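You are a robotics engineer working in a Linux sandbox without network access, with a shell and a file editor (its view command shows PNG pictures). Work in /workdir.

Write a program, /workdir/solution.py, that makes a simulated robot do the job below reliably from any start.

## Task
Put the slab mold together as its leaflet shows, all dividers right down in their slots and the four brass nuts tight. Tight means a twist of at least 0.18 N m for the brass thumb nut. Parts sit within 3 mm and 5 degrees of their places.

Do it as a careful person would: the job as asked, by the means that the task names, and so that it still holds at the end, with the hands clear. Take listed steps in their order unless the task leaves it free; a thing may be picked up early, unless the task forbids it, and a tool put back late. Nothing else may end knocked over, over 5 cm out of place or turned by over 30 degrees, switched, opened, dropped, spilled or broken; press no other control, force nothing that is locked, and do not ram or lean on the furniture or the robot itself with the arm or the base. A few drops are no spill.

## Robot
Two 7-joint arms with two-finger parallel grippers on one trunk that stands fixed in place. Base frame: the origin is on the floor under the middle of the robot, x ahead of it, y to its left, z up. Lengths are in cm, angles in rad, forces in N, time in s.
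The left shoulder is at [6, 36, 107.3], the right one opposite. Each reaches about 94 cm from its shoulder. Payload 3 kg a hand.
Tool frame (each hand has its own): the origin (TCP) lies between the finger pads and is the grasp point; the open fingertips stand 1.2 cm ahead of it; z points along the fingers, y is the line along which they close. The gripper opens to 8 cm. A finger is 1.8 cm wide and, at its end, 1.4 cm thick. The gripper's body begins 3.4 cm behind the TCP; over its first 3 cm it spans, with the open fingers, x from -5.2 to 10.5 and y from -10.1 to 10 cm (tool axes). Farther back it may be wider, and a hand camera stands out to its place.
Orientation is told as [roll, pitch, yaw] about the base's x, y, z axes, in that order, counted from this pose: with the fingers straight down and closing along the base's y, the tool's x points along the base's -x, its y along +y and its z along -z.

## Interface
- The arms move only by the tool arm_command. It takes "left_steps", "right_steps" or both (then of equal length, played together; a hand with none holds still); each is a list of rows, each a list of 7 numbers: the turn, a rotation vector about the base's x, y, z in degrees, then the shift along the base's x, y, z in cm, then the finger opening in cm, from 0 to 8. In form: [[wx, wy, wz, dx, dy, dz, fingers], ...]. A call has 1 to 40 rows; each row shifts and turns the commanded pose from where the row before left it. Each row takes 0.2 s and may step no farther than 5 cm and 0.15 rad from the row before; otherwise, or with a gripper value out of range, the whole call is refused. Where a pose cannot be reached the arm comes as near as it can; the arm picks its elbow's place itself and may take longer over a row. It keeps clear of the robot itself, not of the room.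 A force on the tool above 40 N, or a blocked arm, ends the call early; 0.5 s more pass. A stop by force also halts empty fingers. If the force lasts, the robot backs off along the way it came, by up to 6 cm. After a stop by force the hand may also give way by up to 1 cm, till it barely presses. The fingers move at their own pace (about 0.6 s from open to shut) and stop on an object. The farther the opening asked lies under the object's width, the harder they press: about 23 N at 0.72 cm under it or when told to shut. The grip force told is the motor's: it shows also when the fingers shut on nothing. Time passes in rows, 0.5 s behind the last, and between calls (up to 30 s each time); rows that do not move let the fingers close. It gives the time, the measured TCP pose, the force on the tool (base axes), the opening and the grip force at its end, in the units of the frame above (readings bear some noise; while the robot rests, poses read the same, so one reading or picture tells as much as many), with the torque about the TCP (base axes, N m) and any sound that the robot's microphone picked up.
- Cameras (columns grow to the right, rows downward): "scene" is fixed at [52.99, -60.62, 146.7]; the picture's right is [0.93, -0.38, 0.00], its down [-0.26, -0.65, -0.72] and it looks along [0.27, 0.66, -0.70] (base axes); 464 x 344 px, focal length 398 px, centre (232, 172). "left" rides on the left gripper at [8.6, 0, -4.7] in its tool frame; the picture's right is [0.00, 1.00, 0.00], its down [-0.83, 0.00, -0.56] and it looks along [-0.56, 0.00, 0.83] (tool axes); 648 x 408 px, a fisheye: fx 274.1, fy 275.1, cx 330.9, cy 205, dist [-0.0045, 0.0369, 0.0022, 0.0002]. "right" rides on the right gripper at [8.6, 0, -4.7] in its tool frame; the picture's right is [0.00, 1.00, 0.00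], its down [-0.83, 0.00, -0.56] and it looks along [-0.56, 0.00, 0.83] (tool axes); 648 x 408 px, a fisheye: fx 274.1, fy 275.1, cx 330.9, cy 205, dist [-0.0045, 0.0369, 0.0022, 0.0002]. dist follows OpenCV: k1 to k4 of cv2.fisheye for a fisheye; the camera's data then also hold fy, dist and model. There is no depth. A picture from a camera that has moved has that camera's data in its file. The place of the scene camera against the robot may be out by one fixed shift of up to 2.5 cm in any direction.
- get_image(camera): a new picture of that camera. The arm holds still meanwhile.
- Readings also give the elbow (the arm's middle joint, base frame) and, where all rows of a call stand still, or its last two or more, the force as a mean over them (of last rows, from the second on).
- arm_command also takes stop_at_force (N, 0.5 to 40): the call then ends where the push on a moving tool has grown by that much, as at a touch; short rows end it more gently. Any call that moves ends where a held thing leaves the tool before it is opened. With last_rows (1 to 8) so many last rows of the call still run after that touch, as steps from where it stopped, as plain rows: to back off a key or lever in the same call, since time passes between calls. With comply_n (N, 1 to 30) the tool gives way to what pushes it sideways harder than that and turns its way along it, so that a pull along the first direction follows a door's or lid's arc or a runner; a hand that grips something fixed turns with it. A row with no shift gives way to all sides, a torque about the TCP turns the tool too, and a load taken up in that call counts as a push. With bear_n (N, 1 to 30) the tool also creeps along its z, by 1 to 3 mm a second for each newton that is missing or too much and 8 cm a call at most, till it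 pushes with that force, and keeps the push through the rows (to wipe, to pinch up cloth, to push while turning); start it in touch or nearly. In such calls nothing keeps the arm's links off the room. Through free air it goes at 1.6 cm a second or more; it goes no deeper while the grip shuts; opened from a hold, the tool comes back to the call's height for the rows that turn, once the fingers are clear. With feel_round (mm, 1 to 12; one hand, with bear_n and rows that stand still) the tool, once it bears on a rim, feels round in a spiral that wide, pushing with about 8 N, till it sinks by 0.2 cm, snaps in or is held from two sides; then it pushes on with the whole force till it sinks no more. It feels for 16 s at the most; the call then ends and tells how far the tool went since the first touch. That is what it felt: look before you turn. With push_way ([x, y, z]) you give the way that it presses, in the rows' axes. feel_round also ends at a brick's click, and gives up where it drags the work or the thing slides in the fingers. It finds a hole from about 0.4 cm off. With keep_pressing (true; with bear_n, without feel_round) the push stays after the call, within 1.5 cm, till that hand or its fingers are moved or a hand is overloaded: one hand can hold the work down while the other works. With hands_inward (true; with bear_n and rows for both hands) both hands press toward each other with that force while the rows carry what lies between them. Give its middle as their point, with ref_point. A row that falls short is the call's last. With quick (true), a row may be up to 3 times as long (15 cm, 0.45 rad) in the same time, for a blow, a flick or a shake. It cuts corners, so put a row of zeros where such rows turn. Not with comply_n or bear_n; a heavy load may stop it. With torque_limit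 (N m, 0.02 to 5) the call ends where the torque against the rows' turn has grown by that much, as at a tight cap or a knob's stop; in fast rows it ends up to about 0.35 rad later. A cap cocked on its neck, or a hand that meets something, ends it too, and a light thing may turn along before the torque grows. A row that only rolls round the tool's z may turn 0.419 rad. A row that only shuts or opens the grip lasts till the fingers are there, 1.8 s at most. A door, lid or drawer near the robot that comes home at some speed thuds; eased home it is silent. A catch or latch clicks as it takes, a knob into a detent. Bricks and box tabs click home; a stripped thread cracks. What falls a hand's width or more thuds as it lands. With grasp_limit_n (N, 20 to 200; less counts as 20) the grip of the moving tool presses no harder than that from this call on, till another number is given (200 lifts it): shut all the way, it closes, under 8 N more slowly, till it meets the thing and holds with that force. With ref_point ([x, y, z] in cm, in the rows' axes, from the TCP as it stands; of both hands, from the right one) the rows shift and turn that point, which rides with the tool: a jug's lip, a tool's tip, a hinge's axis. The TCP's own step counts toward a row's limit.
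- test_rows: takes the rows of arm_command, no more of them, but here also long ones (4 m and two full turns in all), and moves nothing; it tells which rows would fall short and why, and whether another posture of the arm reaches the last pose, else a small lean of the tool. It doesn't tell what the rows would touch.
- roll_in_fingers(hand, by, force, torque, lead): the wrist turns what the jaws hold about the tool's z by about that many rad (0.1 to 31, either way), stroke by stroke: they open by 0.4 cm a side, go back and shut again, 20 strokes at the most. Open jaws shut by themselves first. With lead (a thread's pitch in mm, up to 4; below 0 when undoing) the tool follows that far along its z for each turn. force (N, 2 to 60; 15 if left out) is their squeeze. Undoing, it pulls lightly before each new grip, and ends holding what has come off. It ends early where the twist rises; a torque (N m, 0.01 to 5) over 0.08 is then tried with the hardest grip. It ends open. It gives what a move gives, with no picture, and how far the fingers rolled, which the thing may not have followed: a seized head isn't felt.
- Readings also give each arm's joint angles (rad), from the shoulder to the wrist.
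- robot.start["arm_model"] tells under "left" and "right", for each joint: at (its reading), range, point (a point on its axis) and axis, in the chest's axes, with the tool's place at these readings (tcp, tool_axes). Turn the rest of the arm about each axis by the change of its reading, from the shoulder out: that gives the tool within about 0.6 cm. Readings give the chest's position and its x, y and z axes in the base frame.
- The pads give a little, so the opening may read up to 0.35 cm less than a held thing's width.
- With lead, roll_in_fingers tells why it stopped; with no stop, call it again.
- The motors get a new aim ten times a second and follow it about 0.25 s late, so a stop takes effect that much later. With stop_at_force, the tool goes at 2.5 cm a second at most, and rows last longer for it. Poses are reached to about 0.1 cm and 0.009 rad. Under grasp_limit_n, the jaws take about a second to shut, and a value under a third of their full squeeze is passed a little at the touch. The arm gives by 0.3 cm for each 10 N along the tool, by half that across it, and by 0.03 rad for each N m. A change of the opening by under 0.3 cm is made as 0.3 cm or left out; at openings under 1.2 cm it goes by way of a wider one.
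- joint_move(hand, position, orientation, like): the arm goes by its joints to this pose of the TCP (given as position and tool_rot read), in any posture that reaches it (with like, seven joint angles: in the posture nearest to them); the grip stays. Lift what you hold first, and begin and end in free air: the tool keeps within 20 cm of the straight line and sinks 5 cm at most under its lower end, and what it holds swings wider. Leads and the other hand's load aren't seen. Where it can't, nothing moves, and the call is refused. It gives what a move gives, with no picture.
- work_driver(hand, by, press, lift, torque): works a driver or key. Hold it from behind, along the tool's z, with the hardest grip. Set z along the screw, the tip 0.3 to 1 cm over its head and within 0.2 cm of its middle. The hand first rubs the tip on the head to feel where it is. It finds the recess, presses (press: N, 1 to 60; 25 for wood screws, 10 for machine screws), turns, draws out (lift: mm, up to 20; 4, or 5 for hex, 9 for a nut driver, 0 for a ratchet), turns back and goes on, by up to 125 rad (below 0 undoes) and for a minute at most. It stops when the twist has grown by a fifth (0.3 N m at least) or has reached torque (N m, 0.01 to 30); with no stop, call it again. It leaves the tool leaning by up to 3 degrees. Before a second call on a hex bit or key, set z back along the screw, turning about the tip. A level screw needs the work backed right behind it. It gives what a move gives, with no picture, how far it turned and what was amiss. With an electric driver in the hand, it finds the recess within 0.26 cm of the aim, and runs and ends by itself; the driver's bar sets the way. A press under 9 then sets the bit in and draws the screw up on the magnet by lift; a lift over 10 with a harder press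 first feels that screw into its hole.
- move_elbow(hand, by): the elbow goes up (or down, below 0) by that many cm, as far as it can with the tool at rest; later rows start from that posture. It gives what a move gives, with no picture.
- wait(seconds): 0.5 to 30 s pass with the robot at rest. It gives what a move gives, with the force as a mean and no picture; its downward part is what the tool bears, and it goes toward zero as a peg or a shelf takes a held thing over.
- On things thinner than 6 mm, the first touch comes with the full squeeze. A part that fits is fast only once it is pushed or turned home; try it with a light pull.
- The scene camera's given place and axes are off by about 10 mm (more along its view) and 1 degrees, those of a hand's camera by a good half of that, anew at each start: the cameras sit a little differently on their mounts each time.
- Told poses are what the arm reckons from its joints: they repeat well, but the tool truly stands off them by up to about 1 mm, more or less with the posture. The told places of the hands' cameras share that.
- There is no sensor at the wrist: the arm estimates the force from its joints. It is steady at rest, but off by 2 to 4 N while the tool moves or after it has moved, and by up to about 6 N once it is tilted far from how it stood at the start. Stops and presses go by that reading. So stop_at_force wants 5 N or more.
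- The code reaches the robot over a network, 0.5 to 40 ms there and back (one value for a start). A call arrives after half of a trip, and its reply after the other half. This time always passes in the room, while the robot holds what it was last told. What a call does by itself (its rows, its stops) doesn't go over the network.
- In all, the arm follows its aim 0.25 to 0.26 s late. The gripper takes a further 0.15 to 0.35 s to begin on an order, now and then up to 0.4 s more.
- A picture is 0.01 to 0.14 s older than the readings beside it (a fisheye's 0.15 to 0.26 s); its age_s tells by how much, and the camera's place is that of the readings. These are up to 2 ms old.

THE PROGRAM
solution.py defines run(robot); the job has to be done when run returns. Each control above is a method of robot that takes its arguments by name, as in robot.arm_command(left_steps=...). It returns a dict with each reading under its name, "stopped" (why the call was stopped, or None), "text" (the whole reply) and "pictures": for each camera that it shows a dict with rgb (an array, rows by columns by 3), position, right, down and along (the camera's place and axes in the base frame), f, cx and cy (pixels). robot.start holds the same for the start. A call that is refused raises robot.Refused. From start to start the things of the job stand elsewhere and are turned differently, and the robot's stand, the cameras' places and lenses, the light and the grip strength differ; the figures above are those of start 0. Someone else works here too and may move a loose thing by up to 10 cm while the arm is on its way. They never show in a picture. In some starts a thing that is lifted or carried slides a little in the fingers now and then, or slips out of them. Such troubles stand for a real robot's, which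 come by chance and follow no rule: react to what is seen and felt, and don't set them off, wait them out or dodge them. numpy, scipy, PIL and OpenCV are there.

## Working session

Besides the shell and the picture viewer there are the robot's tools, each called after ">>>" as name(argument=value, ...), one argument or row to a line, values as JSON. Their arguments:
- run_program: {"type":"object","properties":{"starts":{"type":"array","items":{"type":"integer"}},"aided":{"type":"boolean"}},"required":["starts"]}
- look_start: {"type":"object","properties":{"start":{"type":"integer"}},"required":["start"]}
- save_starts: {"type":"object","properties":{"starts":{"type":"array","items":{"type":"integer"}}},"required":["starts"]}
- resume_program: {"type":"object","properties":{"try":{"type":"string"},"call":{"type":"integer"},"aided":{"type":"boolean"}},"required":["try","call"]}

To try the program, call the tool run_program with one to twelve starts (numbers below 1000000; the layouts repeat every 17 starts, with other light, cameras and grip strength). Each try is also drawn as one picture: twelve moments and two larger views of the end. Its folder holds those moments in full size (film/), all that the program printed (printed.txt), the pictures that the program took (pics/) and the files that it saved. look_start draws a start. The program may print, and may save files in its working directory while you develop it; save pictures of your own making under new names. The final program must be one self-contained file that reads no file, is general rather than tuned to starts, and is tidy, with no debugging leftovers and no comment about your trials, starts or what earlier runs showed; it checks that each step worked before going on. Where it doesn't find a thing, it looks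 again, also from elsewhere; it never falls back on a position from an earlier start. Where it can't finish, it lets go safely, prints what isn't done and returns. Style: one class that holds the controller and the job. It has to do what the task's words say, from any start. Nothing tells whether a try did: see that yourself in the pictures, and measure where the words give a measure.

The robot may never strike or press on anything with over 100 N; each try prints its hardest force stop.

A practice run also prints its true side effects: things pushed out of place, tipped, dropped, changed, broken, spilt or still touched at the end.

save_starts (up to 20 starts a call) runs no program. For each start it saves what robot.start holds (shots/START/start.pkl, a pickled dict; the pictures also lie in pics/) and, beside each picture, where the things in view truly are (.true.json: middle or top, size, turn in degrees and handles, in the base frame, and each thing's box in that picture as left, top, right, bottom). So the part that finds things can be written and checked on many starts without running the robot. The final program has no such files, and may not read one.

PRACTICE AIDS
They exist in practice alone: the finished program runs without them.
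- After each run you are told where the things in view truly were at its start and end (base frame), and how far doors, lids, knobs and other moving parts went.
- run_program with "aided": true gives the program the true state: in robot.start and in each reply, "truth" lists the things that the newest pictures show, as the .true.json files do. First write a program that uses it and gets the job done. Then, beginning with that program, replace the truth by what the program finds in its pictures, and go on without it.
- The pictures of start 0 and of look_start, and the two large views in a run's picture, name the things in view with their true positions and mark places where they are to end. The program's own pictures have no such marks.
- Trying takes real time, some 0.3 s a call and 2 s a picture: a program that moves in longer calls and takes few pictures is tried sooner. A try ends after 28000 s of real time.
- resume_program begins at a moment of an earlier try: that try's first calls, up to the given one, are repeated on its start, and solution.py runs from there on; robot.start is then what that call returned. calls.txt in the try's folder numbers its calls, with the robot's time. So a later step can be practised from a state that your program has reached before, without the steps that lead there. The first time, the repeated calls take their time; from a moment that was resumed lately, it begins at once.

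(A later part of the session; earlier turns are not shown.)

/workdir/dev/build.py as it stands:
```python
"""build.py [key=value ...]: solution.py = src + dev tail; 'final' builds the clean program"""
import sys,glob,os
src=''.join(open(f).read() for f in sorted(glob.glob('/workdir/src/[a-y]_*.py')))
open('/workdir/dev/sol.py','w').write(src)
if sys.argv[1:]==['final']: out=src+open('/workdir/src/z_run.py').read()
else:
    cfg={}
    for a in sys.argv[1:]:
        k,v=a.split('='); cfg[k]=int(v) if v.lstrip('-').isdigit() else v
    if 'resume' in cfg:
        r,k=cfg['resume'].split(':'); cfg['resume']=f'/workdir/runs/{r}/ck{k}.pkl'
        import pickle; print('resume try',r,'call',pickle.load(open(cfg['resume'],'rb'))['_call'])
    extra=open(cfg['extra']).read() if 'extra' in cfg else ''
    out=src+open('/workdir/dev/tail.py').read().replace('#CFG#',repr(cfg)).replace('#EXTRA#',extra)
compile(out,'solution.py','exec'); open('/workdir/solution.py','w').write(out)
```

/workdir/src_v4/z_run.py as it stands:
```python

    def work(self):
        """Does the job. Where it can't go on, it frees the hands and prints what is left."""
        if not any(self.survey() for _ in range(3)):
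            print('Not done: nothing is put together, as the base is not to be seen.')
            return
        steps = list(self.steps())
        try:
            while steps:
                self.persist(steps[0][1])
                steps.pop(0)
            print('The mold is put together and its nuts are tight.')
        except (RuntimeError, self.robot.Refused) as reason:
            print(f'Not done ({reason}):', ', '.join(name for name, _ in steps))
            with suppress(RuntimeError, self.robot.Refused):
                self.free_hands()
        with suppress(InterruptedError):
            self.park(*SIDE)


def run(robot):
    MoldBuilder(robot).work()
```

```bash
cd /workdir && cat src/c_find.py; cat dev/tail.py
```

```text
    # ------------------------------------------------------------------ finding things

    def render(self, views):
        """Notes for each picture which material the known things and the grippers put at each pixel, and how far."""
        for view in views:
            camera, (width, height) = self.camera(view), view.lens.size
            pixels = np.mgrid[:height:2, :width:2][::-1].transpose(1, 2, 0) + .5
            scene, rays = self.scene(view, self.things), rays_of(view.lens, pixels).reshape(-1, 3) @ camera[:3, :3].T
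            depth, met, _, _ = cast(camera[:3, 3], rays, scene, self.table - 1)
            materials = np.uint8([shape.material for shape, _ in scene] + [TABLE])[met]
            view.known, view.depth = (chart.reshape(pixels.shape[:2]).repeat(2, 0).repeat(2, 1)
                                      for chart in (materials, np.float32(depth)))

    def evidence(self, views, material, heights, cell, area=AREA):
        """Points over the table, with how much they show a material that nothing explains, and how well they show."""
        axes = np.arange(*area[:2], cell), np.arange(*area[2:], cell), self.table + np.array(heights)
        points = np.stack(np.meshgrid(*axes, indexing='ij'), -1)
        total, count = np.zeros(points.shape[:3]), np.zeros(points.shape[:3])
        for view in views:
            camera, alike = self.camera(view), (YELLOW, BRASS) if material in (YELLOW, BRASS) else (material,)
            explained = view.known != TABLE if material == ANY else np.isin(view.known, (*alike, HAND))
            explained = cv2.dilate(np.uint8(explained), np.ones((7, 7), np.uint8)) > 0
            distance = norm(points - camera[:3, 3], axis=-1)
            steep = (camera[2, 3] - points[..., 2]) / distance
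            used = steep > .45
            pixels = project(view.lens, apply(inv(camera), points[used]))
            column, row = pixels.clip(0, view.lens.size - 1).round().astype(int).T
            shown = in_picture(view.lens, pixels) & ~explained[row, column] & (distance[used] < view.depth[row, column])
            total[used] += steep[used] ** 4 * shown * view.classes[material][row, column] / 255
            count[used] += steep[used] ** 4 * shown
        return Record(points=points, share=total / (count + .03), count=count, vote=(2 * total - count) / (count + 1e-6))

    @staticmethod
    def footprints(chart, cell, length, width, rim):
        """The places (score, x, y, yaw) at which a rectangle stands out from its rim in a map, the best first."""
        half = int((np.hypot(length, width) / 2 + rim) / cell) + 2
        x, y = np.mgrid[-half:half + 1, -half:half + 1] * cell
        best, best_yaw = np.full(chart.shape, -1.), np.zeros(chart.shape)
        for yaw in np.arange(0, np.pi, .04 if length > width else 4):
            along, across = x * np.cos(yaw) + y * np.sin(yaw), y * np.cos(yaw) - x * np.sin(yaw)
            beyond = np.maximum(abs(along) - length / 2, abs(across) - width / 2)
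            inside, around = ramp(beyond, cell / 2, -cell / 2), (beyond > cell) & (beyond < rim + cell)
            ends = around & (abs(along) > length / 2) & (abs(across) < max(width / 2, cell))
            kernel = inside / inside.sum() - .6 * around / around.sum() - .15 * ends / ends.sum()
            score = cv2.filter2D(chart, -1, kernel, borderType=cv2.BORDER_CONSTANT)
            best_yaw[score > best], best = yaw, np.maximum(score, best)
        peaks = np.argwhere((best == ndimage.maximum_filter(best, int(2.5 / cell))) & (best > .25))
        return sorted(((best[i, j], AREA[0] + i * cell, AREA[2] + j * cell, best_yaw[i, j]) for i, j in peaks),
                      reverse=True)

    def nearest_views(self, views, frame, count=6):
        def cost(view):
            return norm((self.camera(view) - frame)[:3, 3]) + 100 * (not self.visible(view, frame[None, :3, 3])[1][0])
        return sorted(views, key=cost)[:count]

    def coloured(self, views, thing):
        """The share of a thing's faces that show its colour."""
        others, low, high = [other for other in self.things if other is not thing], *thing.shape.bounds
        points = np.array(list(product(*[np.linspace(a, b, int((b - a) / .5) + 3)[1:-1] for a, b in zip(low, high)])))
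        points = points[box_distance(points, thing.shape.boxes) < -.1] if len(thing.shape.boxes) else points
        shares = [1] * 3
        for view in views:
            pixels, seen = self.visible(view, apply(self.where(thing, view), points), others)
            column, row = pixels[seen].round().astype(int).T
            shares.extend(view.classes[thing.shape.material][row, column] / 255)
        return np.mean(shares)

    def overlaps(self, thing):
        """Whether the thing reaches well into the base or into a part that is already known."""
        points = apply(self.where(thing), thing.shape.bounds.mean(0) * (1, 1, .6) + np.outer(
            np.linspace(-.4, .4, 9), (np.ptp(thing.shape.bounds[:, 0]), 0, 0)))
        return any((box_distance(apply(inv(self.where(other)), points), other.shape.boxes if other.kind != 'nut'
                                 else other.shape.bounds[None]) < .1).mean() > .3
                   for other in self.things if other.kind != 'holder')

    def missing(self):
        return [kind for kind, count in COUNT.items() if sum(thing.kind == kind for thing in self.things) < count]

    def base_places(self, views, material):
        """The poses at which something of the base's size stands, the likeliest first."""
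        self.render(views)
        chart = self.evidence(views, material, [PLATE], .5).share[..., 0]
        return [level(x, y, self.table, yaw) for _, x, y, yaw in self.footprints(chart, .5, 26, 17.2, 2)]

    def calibrate(self, views):
        """Fits the base, the table's height and both cameras' mounts to the pictures; tells whether they match."""
        base = self.base
        views = [view for view in views if norm(self.camera(view)[:2, 3] - base.link.frame[:2, 3]) < 26]
        for mount in self.mount.values():
            mount.frame, mount.spread = mount.belief, (.6, .6, 1.5, .01, .01, .01)
        for height, searches in ((.01, (20, 14, 9)), (.5, (8, 5, 3, 2, 2))):
            base.link.spread = (1, 1, height, .001, .001, .1)
            self.fit(views, [base], searches)
        for mount in self.mount.values():
            mount.spread = None
        if base.match > .55:
            self.table = base.link.frame[2, 3]
            base.link = link(level(*base.link.frame[:3, 3], heading(base.link.frame)), BASE_SPREAD)
        return base.match > .55

    def find_mold(self, views):
        """Measures the base with the parts in it, seeking it anew if it has been moved."""
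        mold, known, before = [self.base] + self.fitted(), self.things, self.where(self.base)
        if self.measure(self.nearest_views(views, self.where(self.base)), mold):
            return
        self.things = []
        places, self.things = self.base_places(views, ANY), known
        for frame in places[:4]:
            turn = np.pi * (frame[:2, 0] @ before[:2, 0] < 0)
            self.rest(self.base, None, frame @ pose(turn=(0, 0, turn)), BASE_SPREAD)
            if self.measure(self.nearest_views(views, self.where(self.base)), mold, reach=1):
                return
        self.rest(self.base, None, before, BASE_SPREAD)

    def best_fit(self, guesses, views):
        """Fits rival guesses for one thing to the nearest pictures and gives the one that they bear out best."""
        views = self.nearest_views(views, self.where(guesses[0]))
        for guess in guesses:
            self.fit(views, [guess], (8, 5, 3, 2))
        best = max(guesses, key=lambda guess: guess.support)
        best.colour = self.coloured(views, best)
        return best

    def confirm(self, views, things):
        """Fits things once more, and forgets those that the pictures don't bear out."""
        for thing in things:
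            self.best_fit([thing], views)
        self.forget(*(thing for thing in things
                      if thing.match < (.4 if thing.kind in ('nut', 'holder') else .6)
                      or thing.colour < (.4 if thing.kind == 'holder' else .6)))

    def find_parts(self, views):
        """Adds the missing parts that these pictures show standing on the table or in the holder."""
        added = []
        for kind in self.missing():
            self.render(views)
            length, width, height = np.ptp(self.shapes[kind].bounds, axis=0)
            foot, top = HOLDER_FLOOR * (kind in DIVIDERS), min(height, WALL)
            chart = self.evidence(views, self.shapes[kind].material, foot + top * np.array([.5, .9]), .25).share.mean(2)
            size, fitted = (2.3, 2.3) if kind == 'nut' else (length, width), []
            for _, x, y, yaw in self.footprints(chart, .25, *size, 1.)[:25 if kind == 'nut' else 6]:
                frame = level(x, y, self.table + foot, yaw)
                guesses = [self.thing(kind, guess) for guess in (frame, frame @ reversal(kind))[:2 - (kind in DIVIDERS)]]
                if not self.overlaps(guesses[0]):
                    fitted.append(self.best_fit(guesses, views))
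            for part in sorted(fitted, key=lambda part: -part.match * part.colour):
                if kind in self.missing() and part.match > .25 and part.colour > .4 and not self.overlaps(part):
                    self.things.append(part)
                    added.append(part)
        self.find_holder(views, [part for part in added if part.kind in DIVIDERS])
        self.confirm(views, added)

    def find_holder(self, views, dividers):
        """The holder lies under the dividers that stand; it is tried with each of its slots at the first of them."""
        if dividers and not self.loose('holder'):
            under = level(*dividers[0].link.frame[:2, 3], self.table, heading(dividers[0].link.frame))
            guesses = [self.thing('holder', under @ pose((0, (k - 2.5) * HOLDER_PITCH, 0))) for k in range(6)]
            holder = self.best_fit(guesses, views)
            if holder.colour > .4:
                self.things.append(holder)

    def patches(self, views, kind):
        """The places where most of a kind's colour shows unexplained; the ones clear of the scenery come first."""
        self.render(views)
        seen = self.evidence(views, self.shapes[kind].material, np.arange(.2, 10, .7), .7)
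        chart = (ramp(seen.share, .5, .9) * ramp(seen.count, 0, .5)).max(2)
        chart = ndimage.gaussian_filter(chart, np.ptp(self.shapes[kind].bounds[:, 0]) / 5 + .5)
        places = []
        for i, j in np.argwhere((chart == ndimage.maximum_filter(chart, 7)) & (chart > .04)):
            place = seen.points[i, j, 0]
            apart = norm(self.scenery[:, :2] - place[:2], axis=1).min(initial=9) > 1.5
            places.append((-chart[i, j] * (1 if apart else .1) * (1 if place[0] < 98 else .1), place))
        return [place for _, place in sorted(places, key=itemgetter(0))]

    def outline_pose(self, views, shape, place):
        """The pose near a place at which a shape covers most of its colour and least else; a swarm seeks it."""
        views, size, middle = self.nearest_views(views, pose(place), 9), np.ptp(shape.bounds, axis=0), shape.bounds.mean(0)
        self.render(views)
        area, cell = np.add.outer(place[:2], (.65 * size[0] + 3) * np.array([-1, 1])).ravel(), .15 + size[0] / 150
        seen = [self.evidence([view], shape.material, np.arange(-.1, 13, cell), cell, area) for view in views]
        grid, votes = seen[0].points, np.stack([np.float32(one.vote) for one in seen], -1)
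        votes[:, :, 0] = votes[:, :, -1] = votes[:, [0, -1]] = votes[[0, -1]] = -1
        sights = np.array([self.camera(view)[:3, 3] - place for view in views])
        sights /= norm(sights, axis=1, keepdims=True)
        random, odds = self.random, np.exp(1.5 * np.float64(votes.sum(-1)).ravel())
        points = random.choice(shape.skin, 150) - middle
        centres = random.choice(grid.reshape(-1, 3), 3000, p=odds / odds.sum())
        turns = Rotation.from_quat(random.normal(size=(len(centres), 4)))
        for scale in np.geomspace(1, .04, 40):
            spots = points @ turns.as_matrix().transpose(0, 2, 1) + centres[:, None] - grid[0, 0, 0]
            cells = (spots / cell).round().astype(int).clip(0, np.array(grid.shape[:3]) - 1)
            score = (votes[tuple(cells.T)].mean(0) * (abs(sights @ turns.as_matrix()) @ (1 / size))).sum(1)
            best = np.argsort(-score)[:len(centres) // 4].repeat(4)
            noise = scale * random.normal(size=(len(best), 6)) * (np.arange(len(best)) % 4 > 0)[:, None]
            centres = centres[best] + .8 * noise[:, :3]
            turns = turns[best] * Rotation.from_rotvec(noise[:, 3:] * (.7, 3 / size[0], 3 / size[0]))
        return pose(centres[0], turns[0].as_rotvec()) @ pose(-middle)

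    def find_stray(self, views, kind, place):
        """Adds a part that lies anyhow near a place, trying it every way round; tells whether there is one."""
        shape, nut = self.shapes[kind], kind == 'nut'
        middle = pose((0, 0, min(WALL, shape.bounds[1, 2]) / 2))
        turns = [(k * np.pi / 2, 0, 0) for k in range(0, 4, 1 + (kind in DIVIDERS))] + [(0, 1.57, 0), (0, -1.57, 0)] * nut
        changes = ([middle @ pose(turn=turn) @ inv(middle) for turn in turns],
                   [pose((x, 0, 0)) for x in np.arange(-3, 4) * shape.bounds[1, 0] / 14])
        for _ in range(2):
            frame = self.outline_pose(views, shape, place)
            for rivals in changes:
                part = self.best_fit([self.thing(kind, frame @ change, ANYHOW) for change in rivals], views)
                frame = self.where(part)
            if part.match > .4 and part.colour > .6 and not self.overlaps(part):
                if kind in WALLS and frame[2, 2] < 0:
                    frame = frame @ pose((0, 0, WALL), (0, np.pi, 0))
                if nut:
                    frame = frame @ pose(turn=(0, 0, np.arctan2(-frame[2, 0], frame[2, 1])))
                spot = (inv(self.where(self.base)) @ frame @ middle)[:2, 3]
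                self.rest(part, self.base if (abs(spot) < self.base.shape.bounds[1, :2]).all() else None, frame, ASTRAY)
                self.things.append(part)
                return True
        return False

    def map_table(self, views):
        """Notes the outline of the table's top, and the outside of everything else that stands on it as points."""
        self.render(views)
        if self.ground is None:
            seen = self.evidence(views, LIT, [0], 1.)
            lit = (seen.share > .5) & (seen.points[..., 0] < 92)
            patches = ndimage.label(ndimage.binary_opening(lit[..., 0]))[0]
            top = np.bincount(patches.ravel())[patches] * (patches > 0) > 60
            self.ground = cv2.convexHull(np.float32(seen.points[top][:, 0, :2]))
        seen = self.evidence(views, ANY, (.7, 1.7, 2.7, 3.7, 4.7, 6, 8, 11, 14), 1.)
        filled = np.logical_and.accumulate(seen.share > .75, axis=2)
        self.clutter = seen.points[filled & ~ndimage.binary_erosion(filled)]

    def margin(self, thing, frame):
        """How far inside the table's edge a thing at this pose stands."""
        corners = apply(frame, list(product(*thing.shape.bounds.T)))
        return min(cv2.pointPolygonTest(self.ground, corner[:2].tolist(), True) for corner in corners)


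# ---- development tail (never part of the final program)
import pickle, time, traceback, os
CFG = #CFG#
np.set_printoptions(precision=2, suppress=True, linewidth=200)
LOG = open('log.txt', 'w')
START = int(os.getcwd().split('start')[-1]) if 'start' in os.getcwd() else 0
RNG = np.random.default_rng(START + 1000 * CFG.get('seed', 0))
class Proxy:
    def __init__(s, r): s.r, s.start, s.n, s.t, s.pic = r, r.start, 0, 0, 0; s.Refused = r.Refused; s.truth = []; s.seen = []; s.drop = None
    def __getattr__(s, name):
        def call(**k):
            if name == 'arm_command' and s.drop and s.drop[0] + '_steps' in k and len(k) == 1 + ('stop_at_force' in k and k['stop_at_force'] == 20):
                hand, left, width = s.drop; rows = [list(r) for r in k[hand + '_steps']]
                if left >= len(rows) or not np.any(np.array(rows)[:, :6]): s.drop[1] = max(0, left - len(rows))
                else:
                    s.drop = None; rows = (rows + [[0] * 7] * 3)[:min(left + 3, 40)]
                    for r in rows[left:]: r[6] = max(1.3, width + .8)
                    call(**{hand + '_steps': rows}); r = dict(call(**{hand + '_steps': [[0] * 7] * 6})); r['stopped'] = 'dev drop'
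                    log('DEVDROP at', r[hand + '_position']); return r
            s.n += 1
            try: r = getattr(s.r, name)(**k)
            except s.Refused as e: log('REFUSED', name, e); raise
            s.t = r.get('time', s.t)
            if name == 'get_image':
                s.pic = s.n; t = r.get('truth') or []; s.truth = t if isinstance(t, list) else sum(t.values(), [])
                s.seen = [o for o in s.seen if not any(o['name'] == t['name'] and norm(np.subtract(o['centre'], t['centre'])) < .25 for t in s.truth)] + s.truth
            if name == 'roll_in_fingers': log('  rolled', r[k['hand'] + '_position'], r[k['hand'] + '_ft_force'], r['text'][r['text'].find('fingers rolled'):][16:40].replace('\n', ' '))
            if 'push_way' in k: log('  dragged to', [r[h + '_position'] for h in SIDE if h + '_steps' in k], [r[h + '_ft_force'] for h in SIDE if h + '_steps' in k])
            if r.get('stopped') and 'as much as was asked' not in r['stopped'] and "force's line" not in r['stopped'][:60]: log('STOP', name, r['stopped'][:170])
            extra = [l for l in r.get('text', '').split('\n') if name != 'get_image' and l.strip() and not l.startswith(('left_', 'right_', 'chest', 'time:')) and 'joints allow' not in l and not l.startswith(('fingers rolled', 'strokes')) and 'stops so far' not in l and not l.startswith('truth') and not (r.get('stopped') and r['stopped'] in l)]
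            if extra: log('TEXT', ' | '.join(extra)[:400])
            return r
        return call
PX = None
def log(*a):
    LOG.write('%d %.0fs %s\n' % (PX.n, PX.t, ' '.join(str(x) for x in a))); LOG.flush()
def print(*a): log('PRINT', *a)
def tw(T): return (twist(T) * [1, 1, 1, 57.3, 57.3, 57.3]).round(2)
def wrap(name, show=None, before=None):
    f = getattr(MoldBuilder, name)
    def g(self, *a, **k):
        if before: before(self, *a, **k)
        r = f(self, *a, **k)
        try: show and show(self, r, *a, **k)
        except Exception as e: log('logfail', name, repr(e))
        return r
    setattr(MoldBuilder, name, g)
def s_fit(m, ms, views, things, searches=None): m._ms = ms
def fm(a): return '[' + ' '.join('%.2f' % x for x in np.ravel(a)) + ']'
TN = {'long': 'long mold', 'short': 'short mold', 'blue': 'long div', 'yellow': 'cross div', 'nut': 'nut', 'base': 'mold base', 'holder': 'holder'}
def tilt(m, p): return np.degrees(np.arccos(np.clip(m.where(p)[2, 2], -1, 1)))
def terr(m, p, truth=None):
    c = apply(m.where(p), p.shape.bounds.mean(0)); ts = [t for t in truth or PX.truth if TN[p.kind] in t['name']]
    if not ts: return ''
    t = min(ts, key=lambda t: norm(c - t['centre']))
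    return ' E%s y%.1f t%s/%.0f' % (fm(c - t['centre']), t['yaw'] if p.kind == 'nut' else (np.degrees(heading(m.where(p))) - t['yaw'] + 90) % 180 - 90, t['tilt'], tilt(m, p))
def draw(m, views):
    if not CFG.get('draw', 1): return
    os.makedirs('fit', exist_ok=True)
    for v in views:
        im = cv2.resize(np.uint8(v.image.clip(0, 255)), None, fx=2, fy=2, interpolation=cv2.INTER_CUBIC)
        for e in m._ms:
            if e.view is v:
                for u, x, w in zip(e.found - e.across * e.miss[:, None], e.miss, e.weight):
                    cv2.circle(im, tuple(int(c) for c in (u + .5) * 2), 1, (0, 0, 255) if w < .2 else (0, 255, 0) if abs(x) < 1 else (255, 0, 0), -1)
        cv2.imwrite('fit/%d_%s.jpg' % (v._n, v.hand), im[:, :, ::-1])
def s_measure(m, r, views, parts, *a, **k):
    p = parts[0]
    rel = tw(p.link.frame if not isinstance(p.carrier, str) else inv(p.link.belief) @ p.link.frame)
    out = '%s[%s] m%.2f n%d %s' % (p.kind, p.carrier if isinstance(p.carrier, str) else 'T' if p.carrier is None else 'B', p.match, p.shown, fm(rel))
    log('  measure', r, out + terr(m, p), *['%s%.0f/%d!' % (t.kind[0], 100 * t.match, t.shown) for t in parts[1:] if not t.matches and t.shown > 15])
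    draw(m, views)
def desc(p):
    g = p.grasp
    return '%s %s cost %.1f open %.1f' % (p.part.kind, p.hand, p.cost, p.opening) + ''.join(' %s%.0f' % (n, v) for n, v in (('off', g.pose[0, 3]), ('lean', g.lean * 57.3), ('skew', g.turn[2] * 57.3), ('slant', g.turn[0] * 57.3), ('roll', p.frame[2, 1] * 57.3), ('q', g.quarter)) if abs(v) > .6) + ' HANDOVER' * (p.handover is not None) + ' at ' + fm(p.frame[:3, 3])
def dump_views(m, views, rest, name):
    os.makedirs('dump', exist_ok=True)
    d = {k: v for k, v in m.__dict__.items() if k not in ('robot', '_ms', 'reading', 'shapes')}
    d['reading'] = {k: v for k, v in m.reading.items() if k != 'pictures'}; d['_truth'] = PX.truth; d['_seen'] = PX.seen
    vs = [Record(**{**v.__dict__, 'image': cv2.imencode('.png', np.uint8((v.image / v._bal).round()))[1], 'classes': None, 'known': None, 'depth': None}) for v in views]
    class Pk(pickle.Pickler):
        def persistent_id(s, o): return next((k for k, sh in m.shapes.items() if o is sh), None)
    with open('dump/%04d%s.pkl' % (PX.n, name), 'wb') as fh: Pk(fh).dump((d, vs, *rest))
def s_search(m, r):
    out = []
    for kind in TN:
        ts = [t for t in PX.seen if TN[kind] in t['name']]; ps = [p for p in m.things if p.kind == kind]
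        cs = [apply(m.where(p), p.shape.bounds.mean(0)) for p in ps]
        out += ['UNSEEN %s %s t%s' % (kind, fm(t['centre']), t['tilt']) for t in ts if not any(norm(c - t['centre']) < .5 for c in cs)]
        out += ['GHOST %s %s' % (kind, fm(c)) for c in cs if ts and not any(norm(c - t['centre']) < .5 for t in ts)]
    log('SEARCH done; missing', m.missing(), *out); m._call = PX.n; dump(m, 'cks%d.pkl' % PX.n)
def s_stray(m, r, views, kind, place):
    p = m.things[-1]
    log('STRAY', r, kind, fm(place[:2]), *(['m%.2f c%.2f' % (p.match, p.colour), 'B' if p.carrier else 'T', fm(apply(m.where(p), p.shape.bounds.mean(0))), terr(m, p, PX.seen)] if r else []))
    if r: draw(m, views[-5:])
def s_shut(m, r, part, hand, grasp):
    if r and CFG.get('drops') and PX.drops < CFG.get('maxdrops', 5) and abs(grasp[2, 1]) < .5 and part.kind in CFG.get('kinds', 'long,short,blue,yellow,nut').split('/')[START % len(CFG.get('kinds', '').split('/'))] and RNG.random() < CFG['drops'] / 100:
        PX.drop = [hand, int(RNG.choice([RNG.integers(4, 12), RNG.integers(12, 16), RNG.integers(16, 22)], p=[.3, .45, .25])), part.width]; PX.drops += 1
def b_search(m): PX.seen = []; PX.drop = None
wrap('fit', s_fit); wrap('measure', s_measure, lambda m, views, things, *a, **k: CFG.get('dump') and dump_views(m, views, (things, (a, k)), ''))
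wrap('approach', lambda m, r, plan: r or log('REPLAN'), lambda m, plan: log('approach', desc(plan)))
wrap('look', lambda m, r, *a: r.__dict__.update(_n=PX.pic, _bal=m.balance[r.hand]))
wrap('line_up', lambda m, r, part, frame: log('  lined up', r, fm(m.miss(part, frame))))
wrap('lower', lambda m, r, part, frame: log('  lowered', r, fm(m.miss(part, frame)), 'h %.2f' % (frame[2, 3] - m.table - PLATE), 'F', m.reading[part.carrier + '_ft_force']))
wrap('grip', lambda m, r, hand, opening: log('grip', hand, '%.1f' % opening, r, m.reading[hand + '_gripper_force'], 'z %.2f' % (m.reading[hand + '_position'][2] - m.table)))
wrap('follow', lambda m, r, hand, poses, *a, **k: r or (k.get('stop_at_force', 20) != 20 and m.reading['stopped']) or log('NOT ARRIVED', hand, fm(poses[-1][:3, 3]), fm(tw(inv(poses[-1]) @ m.tool_pose(hand))), m.reading[hand + '_joint angles'], m.reading[hand + '_ft_force']))
wrap('take_stock', lambda m, r, v: log('found', 'missing', m.missing(), 'table %.2f' % m.table, ' '.join('%s(%.0f,%.0f)%.0f' % (t.kind[0], *m.where(t)[:2, 3], 100 * t.match) for t in m.things if t.slot is None)))
wrap('wiggle', lambda m, r, part, seat, size: log('  wiggled', size, fm(m.miss(part, seat)), 'F', m.reading[part.carrier + '_ft_force']))
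wrap('insert', lambda m, r, part, seat, attempt: log('INSERT', part.kind, r, attempt, fm(m.miss(part, seat))))
wrap('start_nut', lambda m, r, part, seat, attempt: log('INSERT', part.kind, r, attempt, fm(m.miss(part, seat).mean(0))))
wrap('press_home', lambda m, r, hand, part, seat: log('PRESS', part.kind, r, '%.2f' % (lowest(m.tool_pose(hand), gripper_boxes(m.opening[hand])).min() - seat[2, 3] - part.shape.bounds[1, 2]), 'F', m.reading[hand + '_ft_force']))
wrap('steady', lambda m, r, part, view: r or log('UNSTEADY', part.kind, m.reading[part.carrier + '_grip_width']))
wrap('regrip', None, lambda m, part: log('REGRIP')); wrap('hand_over', lambda m, r, plan: log('HANDED OVER'), lambda m, plan: log('HANDOVER'))
wrap('set_down', None, lambda m, part, frame: log('set down', part.kind, fm(frame[:3, 3])))
wrap('shut_on', s_shut); wrap('put_in', lambda m, r, *a: setattr(PX, 'drop', None)); wrap('let_go', lambda m, r, *a: setattr(PX, 'drop', None))
wrap('line_up', None, lambda m, *a: setattr(PX, 'drop', None))
wrap('search', s_search, b_search)
wrap('drag', None, lambda m, p: log('DRAG', p.part.kind, p.hand, 'cost %.1f' % p.cost, 'at', fm(p.frame[:3, 3]), 'lean %.0f' % (57.3 * p.frame[2, 0]), 'way', fm(p.way)))
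wrap('turned_round', lambda m, r, part, view: r and log('TURNED ROUND', part.kind, part.support))
wrap('tighten', lambda m, r, hand, slot: log('TIGHT', r))
wrap('find_stray', s_stray, lambda m, views, kind, place: dump_views(m, views, (kind, place), 's'))
wrap('find_mold', None, lambda m, views: dump_views(m, views, (None, None), 'a'))
#EXTRA#
def dump(m, name):
    d = {k: v for k, v in m.__dict__.items() if k not in ('robot', 'reading', 'view', '_ms')}
    pickle.dump(d, open(name, 'wb'))
def run(robot):
    import builtins
    global PX
    PX = Proxy(robot); PX.drops = 0; t0 = time.time(); first = 0; name = 'survey'
    try:
        if CFG.get('resume'):
            m = MoldBuilder.__new__(MoldBuilder); m.__dict__.update(pickle.load(open(CFG['resume'], 'rb')))
            m.robot, m.reading, first, PX.n = PX, robot.start, m._step, m._call
            m.shapes = mold_shapes()
            for t in m.things: t.shape = m.shapes[t.kind]
        else:
            m = MoldBuilder(PX); assert any(m.survey() for _ in range(3))
        for k, (name, step) in enumerate(m.steps()):
            if k < first: continue
            m._step, m._call = k, PX.n; dump(m, 'ck%d.pkl' % k); log('=== STEP', k, name)
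            if k == CFG.get('stop') or time.time() - t0 > CFG.get('real', 1e9): break
            m.persist(step)
        else: name = 'ALL DONE'; m.park(*SIDE)
        if CFG.get('then'): globals()[CFG['then']](m)
    except Exception as e:
        log('FAILED', traceback.format_exc()[-700:]); name += ' ' + repr(e)
    log('end', name); builtins.print(name, 'real %.0f' % (time.time() - t0))
```

```bash
cd /workdir && export OMP_NUM_THREADS=1 && python dev/build.py && cat dev/t_tip.py && time python dev/t_tip.py 021_start54:1104 021_start57:1177
```

```text
import sys; sys.path.insert(0,'/workdir/dev')
from t_stuck import *
for a in sys.argv[1:]:
    m=state(a); nut=m.loose('nut')[0]; xy=m.where(nut)[:2,3]
    for q,yaw in ((2,0),(1,0),(1,1.),(1,1.57),(1,2.5),(1,3.14),(1,-1.57)):
        m.rest(nut,None,level(*xy,m.table,yaw)@posture(nut.shape,q),ASTRAY); t0=time.time(); p=m.plan_tip(nut)
        if not p: print(a,xy,q,yaw,'NONE', 'shift' if m.plan_shift(nut,()) else 'noshift'); continue
        T=p.goal@p.grasp.pose
        print(a,xy,q,yaw,p.hand,'cost %.1f lean %.0f'%(p.cost,p.grasp.lean*57.3),'->',p.goal[:3,3],'tilt %.0f'%np.degrees(np.arccos(p.goal[2,2])),'tool lean %.0f'%np.degrees(np.arcsin(T[2,0])),'low',(lowest(T,gripper_boxes(3.4))-m.table)[[2,3,4,6]],'%.0fs'%(time.time()-t0),flush=True)
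021_start54:1104 [79.59 31.4 ] 2 0 left cost 3.7 lean -30 -> [79.74 33.37 75.46] tilt 103 tool lean 47 low [ 0.95  5.48 10.51  0.3 ] 4s
021_start54:1104 [79.59 31.4 ] 1 0 left cost 3.2 lean 35 -> [79.78 32.22 74.48] tilt 27 tool lean -28 low [5.45 1.49 1.29 0.2 ] 1s
021_start54:1104 [79.59 31.4 ] 1 1.0 NONE shift
021_start54:1104 [79.59 31.4 ] 1 1.57 NONE shift
021_start54:1104 [79.59 31.4 ] 1 2.5 NONE shift
021_start54:1104 [79.59 31.4 ] 1 3.14 left cost 4.1 lean 35 -> [79.78 30.22 74.48] tilt 27 tool lean -28 low [5.45 1.49 1.29 0.2 ] 1s
021_start54:1104 [79.59 31.4 ] 1 -1.57 left cost 3.4 lean -25 -> [79.88 31.71 74.48] tilt 27 tool lean 38 low [1.78 5.85 9.98 0.12] 1s
021_start57:1177 [72.79 23.66] 2 0 left cost 3.9 lean -30 -> [74.26 26.63 75.55] tilt 103 tool lean 47 low [ 0.95  5.48 10.51  0.3 ] 6s
021_start57:1177 [72.79 23.66] 1 0 NONE shift
021_start57:1177 [72.79 23.66] 1 1.0 NONE noshift
021_start57:1177 [72.79 23.66] 1 1.57 NONE noshift
021_start57:1177 [72.79 23.66] 1 2.5 left cost 3.9 lean 35 -> [74.   26.32 74.58] tilt 27 tool lean -28 low [5.45 1.49 1.29 0.2 ] 2s
021_start57:1177 [72.79 23.66] 1 3.14 left cost 3.9 lean -25 -> [74.12 26.29 74.58] tilt 27 tool lean 38 low [1.78 5.85 9.98 0.12] 2s
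021_start57:1177 [72.79 23.66] 1 -1.57 NONE noshift
real	6m12.137s
user	5m45.949s
sys	0m17.723s
```

```bash
cd /workdir && awk 'length>120{print FILENAME":"FNR": "length}' src/*.py; cat dev/t_stuck.py; cat dev/t_why.py; cat dev/lg3.sh dev/L.sh; ls runs/021_start57 runs/021_start54 | head -80
```

```text
src/a_head.py:176: 122
src/a_head.py:182: 124
src/a_head.py:297: 121
src/b_see.py:162: 125
src/c_find.py:32: 121
src/c_find.py:144: 121
src/c_find.py:178: 123
src/c_find.py:204: 122
src/d_move.py:181: 121
src/d_move.py:221: 124
src/d_move.py:267: 121
src/d_move.py:286: 123
src/e_job.py:24: 122
src/e_job.py:37: 122
src/e_job.py:401: 124
src/e_job.py:428: 121
"""plans for the stuck states of earlier runs: t_stuck.py RUN_startS[:call]"""
import sys,os; sys.path.insert(0,'/workdir/dev')
from off import *
import builtins, __main__
def state(a):
    run,_,call=a.partition(':')
    f=f'/workdir/runs/{run}/cks{call}.pkl' if call else max(glob.glob(f'/workdir/runs/{run}/cks*.pkl'),key=lambda f:int(f.split('cks')[1][:-4]))
    class U(pickle.Unpickler):
        def find_class(s,mod,n): return super().find_class('sol' if mod in('solution','__main__') else mod,n)
    m=MoldBuilder.__new__(MoldBuilder); m.work_place=None; m.__dict__.update(U(open(f,'rb')).load()); m.shapes=mold_shapes()
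    for t in m.things: t.shape=m.shapes[t.kind]
    return m
class Stop(Exception): pass
def fm(a): return '[' + ' '.join('%.1f' % x for x in np.ravel(a)) + ']'
if __name__=='__main__':
  for a in sys.argv[1:]:
    m=state(a); name,step=list(m.steps())[m._step]; out=[]; t0=time.time()
    def show(part): T=m.where(part); return '%s@%s h%.0f r%.0f'%(part.kind,fm(apply(T,(0,0,2 if part.kind!='nut' else .7))),np.degrees(heading(T)),np.degrees(np.arctan2(*T[2,1:3])))
    def pick(p):
        g=p.grasp; out.append('PICK %s %s c%.0f o%.0f l%.0f q%d%s -> %s h%.0f'%(show(p.part),p.hand,p.cost,g.pose[0,3],g.lean*57.3,g.quarter,' HANDOVER'*bool(p.handover),fm(p.goal[:3,3]),np.degrees(heading(p.goal)))); return True
    def drag(p):
        out.append('DRAG %s %s c%.0f at %s lean%.0f way %s'%(show(p.part),p.hand,p.cost,fm(p.frame[:3,3]),57.3*p.frame[2,0],fm(p.way[:2])))
        h=m.where(p.part); L=posture(p.part.shape,quarter_of(h[2])); m.rest(p.part,None,level(*((h@inv(L))[:2,3]+p.way[:2]),m.table,heading(h))@L,ASTRAY)
    m.pick=pick; m.drag=drag; m.view_slot=lambda *a:[]; m.measure_mold=lambda v:0; m.put_in=lambda *a:0; m.finish=lambda *a:out.append('IN')
    m.set_down=lambda part,goal:m.rest(part,m.base if goal[2,3]>m.table+1.5 else None,goal,ASTRAY)
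    def appr(p): raise Stop
    m.approach=appr
    try:
        for _ in range(6):
            if step(): break
    except InterruptedError as e: out.append('FAIL '+str(e))
    except Stop: out.append('SLIDE')
    print(a,name,'%.0fs'%(time.time()-t0),*out,sep='\n   ',flush=True)
"""why handovers fail: t_why.py state"""
import sys; sys.path.insert(0,'/workdir/dev')
from t_stuck import *
from collections import Counter
def why(m,hand,frame,opening,obs):
    if m.spare_reach(hand,frame)<.8: return 'reach'
    if frame[2,2]>-.4: return 'tilt'
    if opening>8: return 'open'
    b=gripper_boxes(opening); h=lowest(frame,b)-m.table
    if abs(m.attitude(hand,frame)[6]-m.wrist_middle(hand,frame))>2.7: return 'wrist'
    if h[:6].min()<.8: return 'body-low'
    if h.min()<-.25: return 'tips-low'
    loc=apply(inv(frame),obs); d=[box_distance(loc,b[k:k+1]).min() for k in range(len(b))]
    return 'ok' if min(d)>=.1 else 'hit%d'%np.argmin(d) if np.argmin(d)<6 else 'hitfinger'
if __name__=='__main__':
  for a in sys.argv[1:]:
    m=state(a)
    for part in m.loose(*COUNT):
        T=m.where(part)
        if T[2,2]>.9: continue
        print(a,part.kind,fm(apply(T,(0,0,2))),'h%.0f r%.0f p%.0f'%(np.degrees(heading(T)),np.degrees(np.arctan2(*T[2,1:3])),np.degrees(np.arcsin(T[2,0]))))
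        obs=np.vstack([m.obstacles(part),apply(T,part.shape.skin)]); obs=obs[norm(obs[:,:2]-T[:2,3],axis=1)<30]
        G=list(m.grasps(part)); print('  grasps',len(G),'outer',sum(bool(g.outer) for g in G))
        for hand in SIDE:
            for name,gs in (('outer',[g for g in G if g.outer]),('all',G[::3])):
                c=Counter()
                for g in gs:
                    t=pose(g.pose[:3,3],g.turn)@pose(-g.pose[:3,3]); c[why(m,hand,T@t@g.pose,m.span(part,t@g.pose,.45),obs)]+=1
                print('  ',hand,name,dict(c))
#!/bin/bash
# lg3.sh RUN_startS [from] [to]: mishaps only
awk -v f=${2:-0} -v t=${3:-999999} '$1>=f && $1<=t' /workdir/runs/$1/log.txt | grep "PRINT\|STRAY\|UNSEEN\|GHOST\|DRAG\|TURNED\|HANDOVER\|TIGHT False\|PRESS [a-z]* False\|INSERT [a-z]* False\|REGRIP\|REPLAN\|FAILED\|REFUSED\|force on\|DEVDROP\|set down\| end " | cut -d' ' -f1,3- | sed 's/PRINT Trying again: /! /' | cut -c1-${W:-130}
#!/bin/bash
# L.sh RUN_startS from to [width]
awk -v f=$2 -v t=$3 '$1>=f && $1<=t' /workdir/runs/$1/log.txt | grep -v "rolled\|found missing\|measure True base\|SEARCH done; missing \[\]$\|twist at the wrist\|it sank and" | cut -d' ' -f1,3- | sed 's/   */ /g; s/arm_command stopped//; s/; the commanded pose is now.*//' | cut -c1-${4:-125}
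runs/021_start54:
calls.txt
ck0.pkl
ck1.pkl
ck10.pkl
ck11.pkl
ck12.pkl
ck13.pkl
ck14.pkl
ck2.pkl
ck3.pkl
ck4.pkl
ck5.pkl
ck6.pkl
ck7.pkl
ck8.pkl
ck9.pkl
cks1104.pkl
cks1224.pkl
cks1315.pkl
cks1410.pkl
cks1504.pkl
cks1595.pkl
cks1664.pkl
cks1860.pkl
cks1982.pkl
cks2106.pkl
cks2231.pkl
cks2353.pkl
cks2478.pkl
cks2603.pkl
cks2725.pkl
cks423.pkl
dump
film
film.png
fit
log.txt
pics
printed.txt
solution.py

runs/021_start57:
calls.txt
ck0.pkl
ck1.pkl
ck10.pkl
ck11.pkl
ck12.pkl
ck13.pkl
ck14.pkl
ck15.pkl
ck2.pkl
ck3.pkl
ck4.pkl
ck5.pkl
ck6.pkl
ck7.pkl
ck8.pkl
ck9.pkl
cks1009.pkl
cks1177.pkl
cks1385.pkl
cks1527.pkl
cks1734.pkl
cks1932.pkl
cks2072.pkl
cks2235.pkl
cks2369.pkl
cks688.pkl
cks881.pkl
dump
film
film.png
fit
log.txt
pics
printed.txt
solution.py
```

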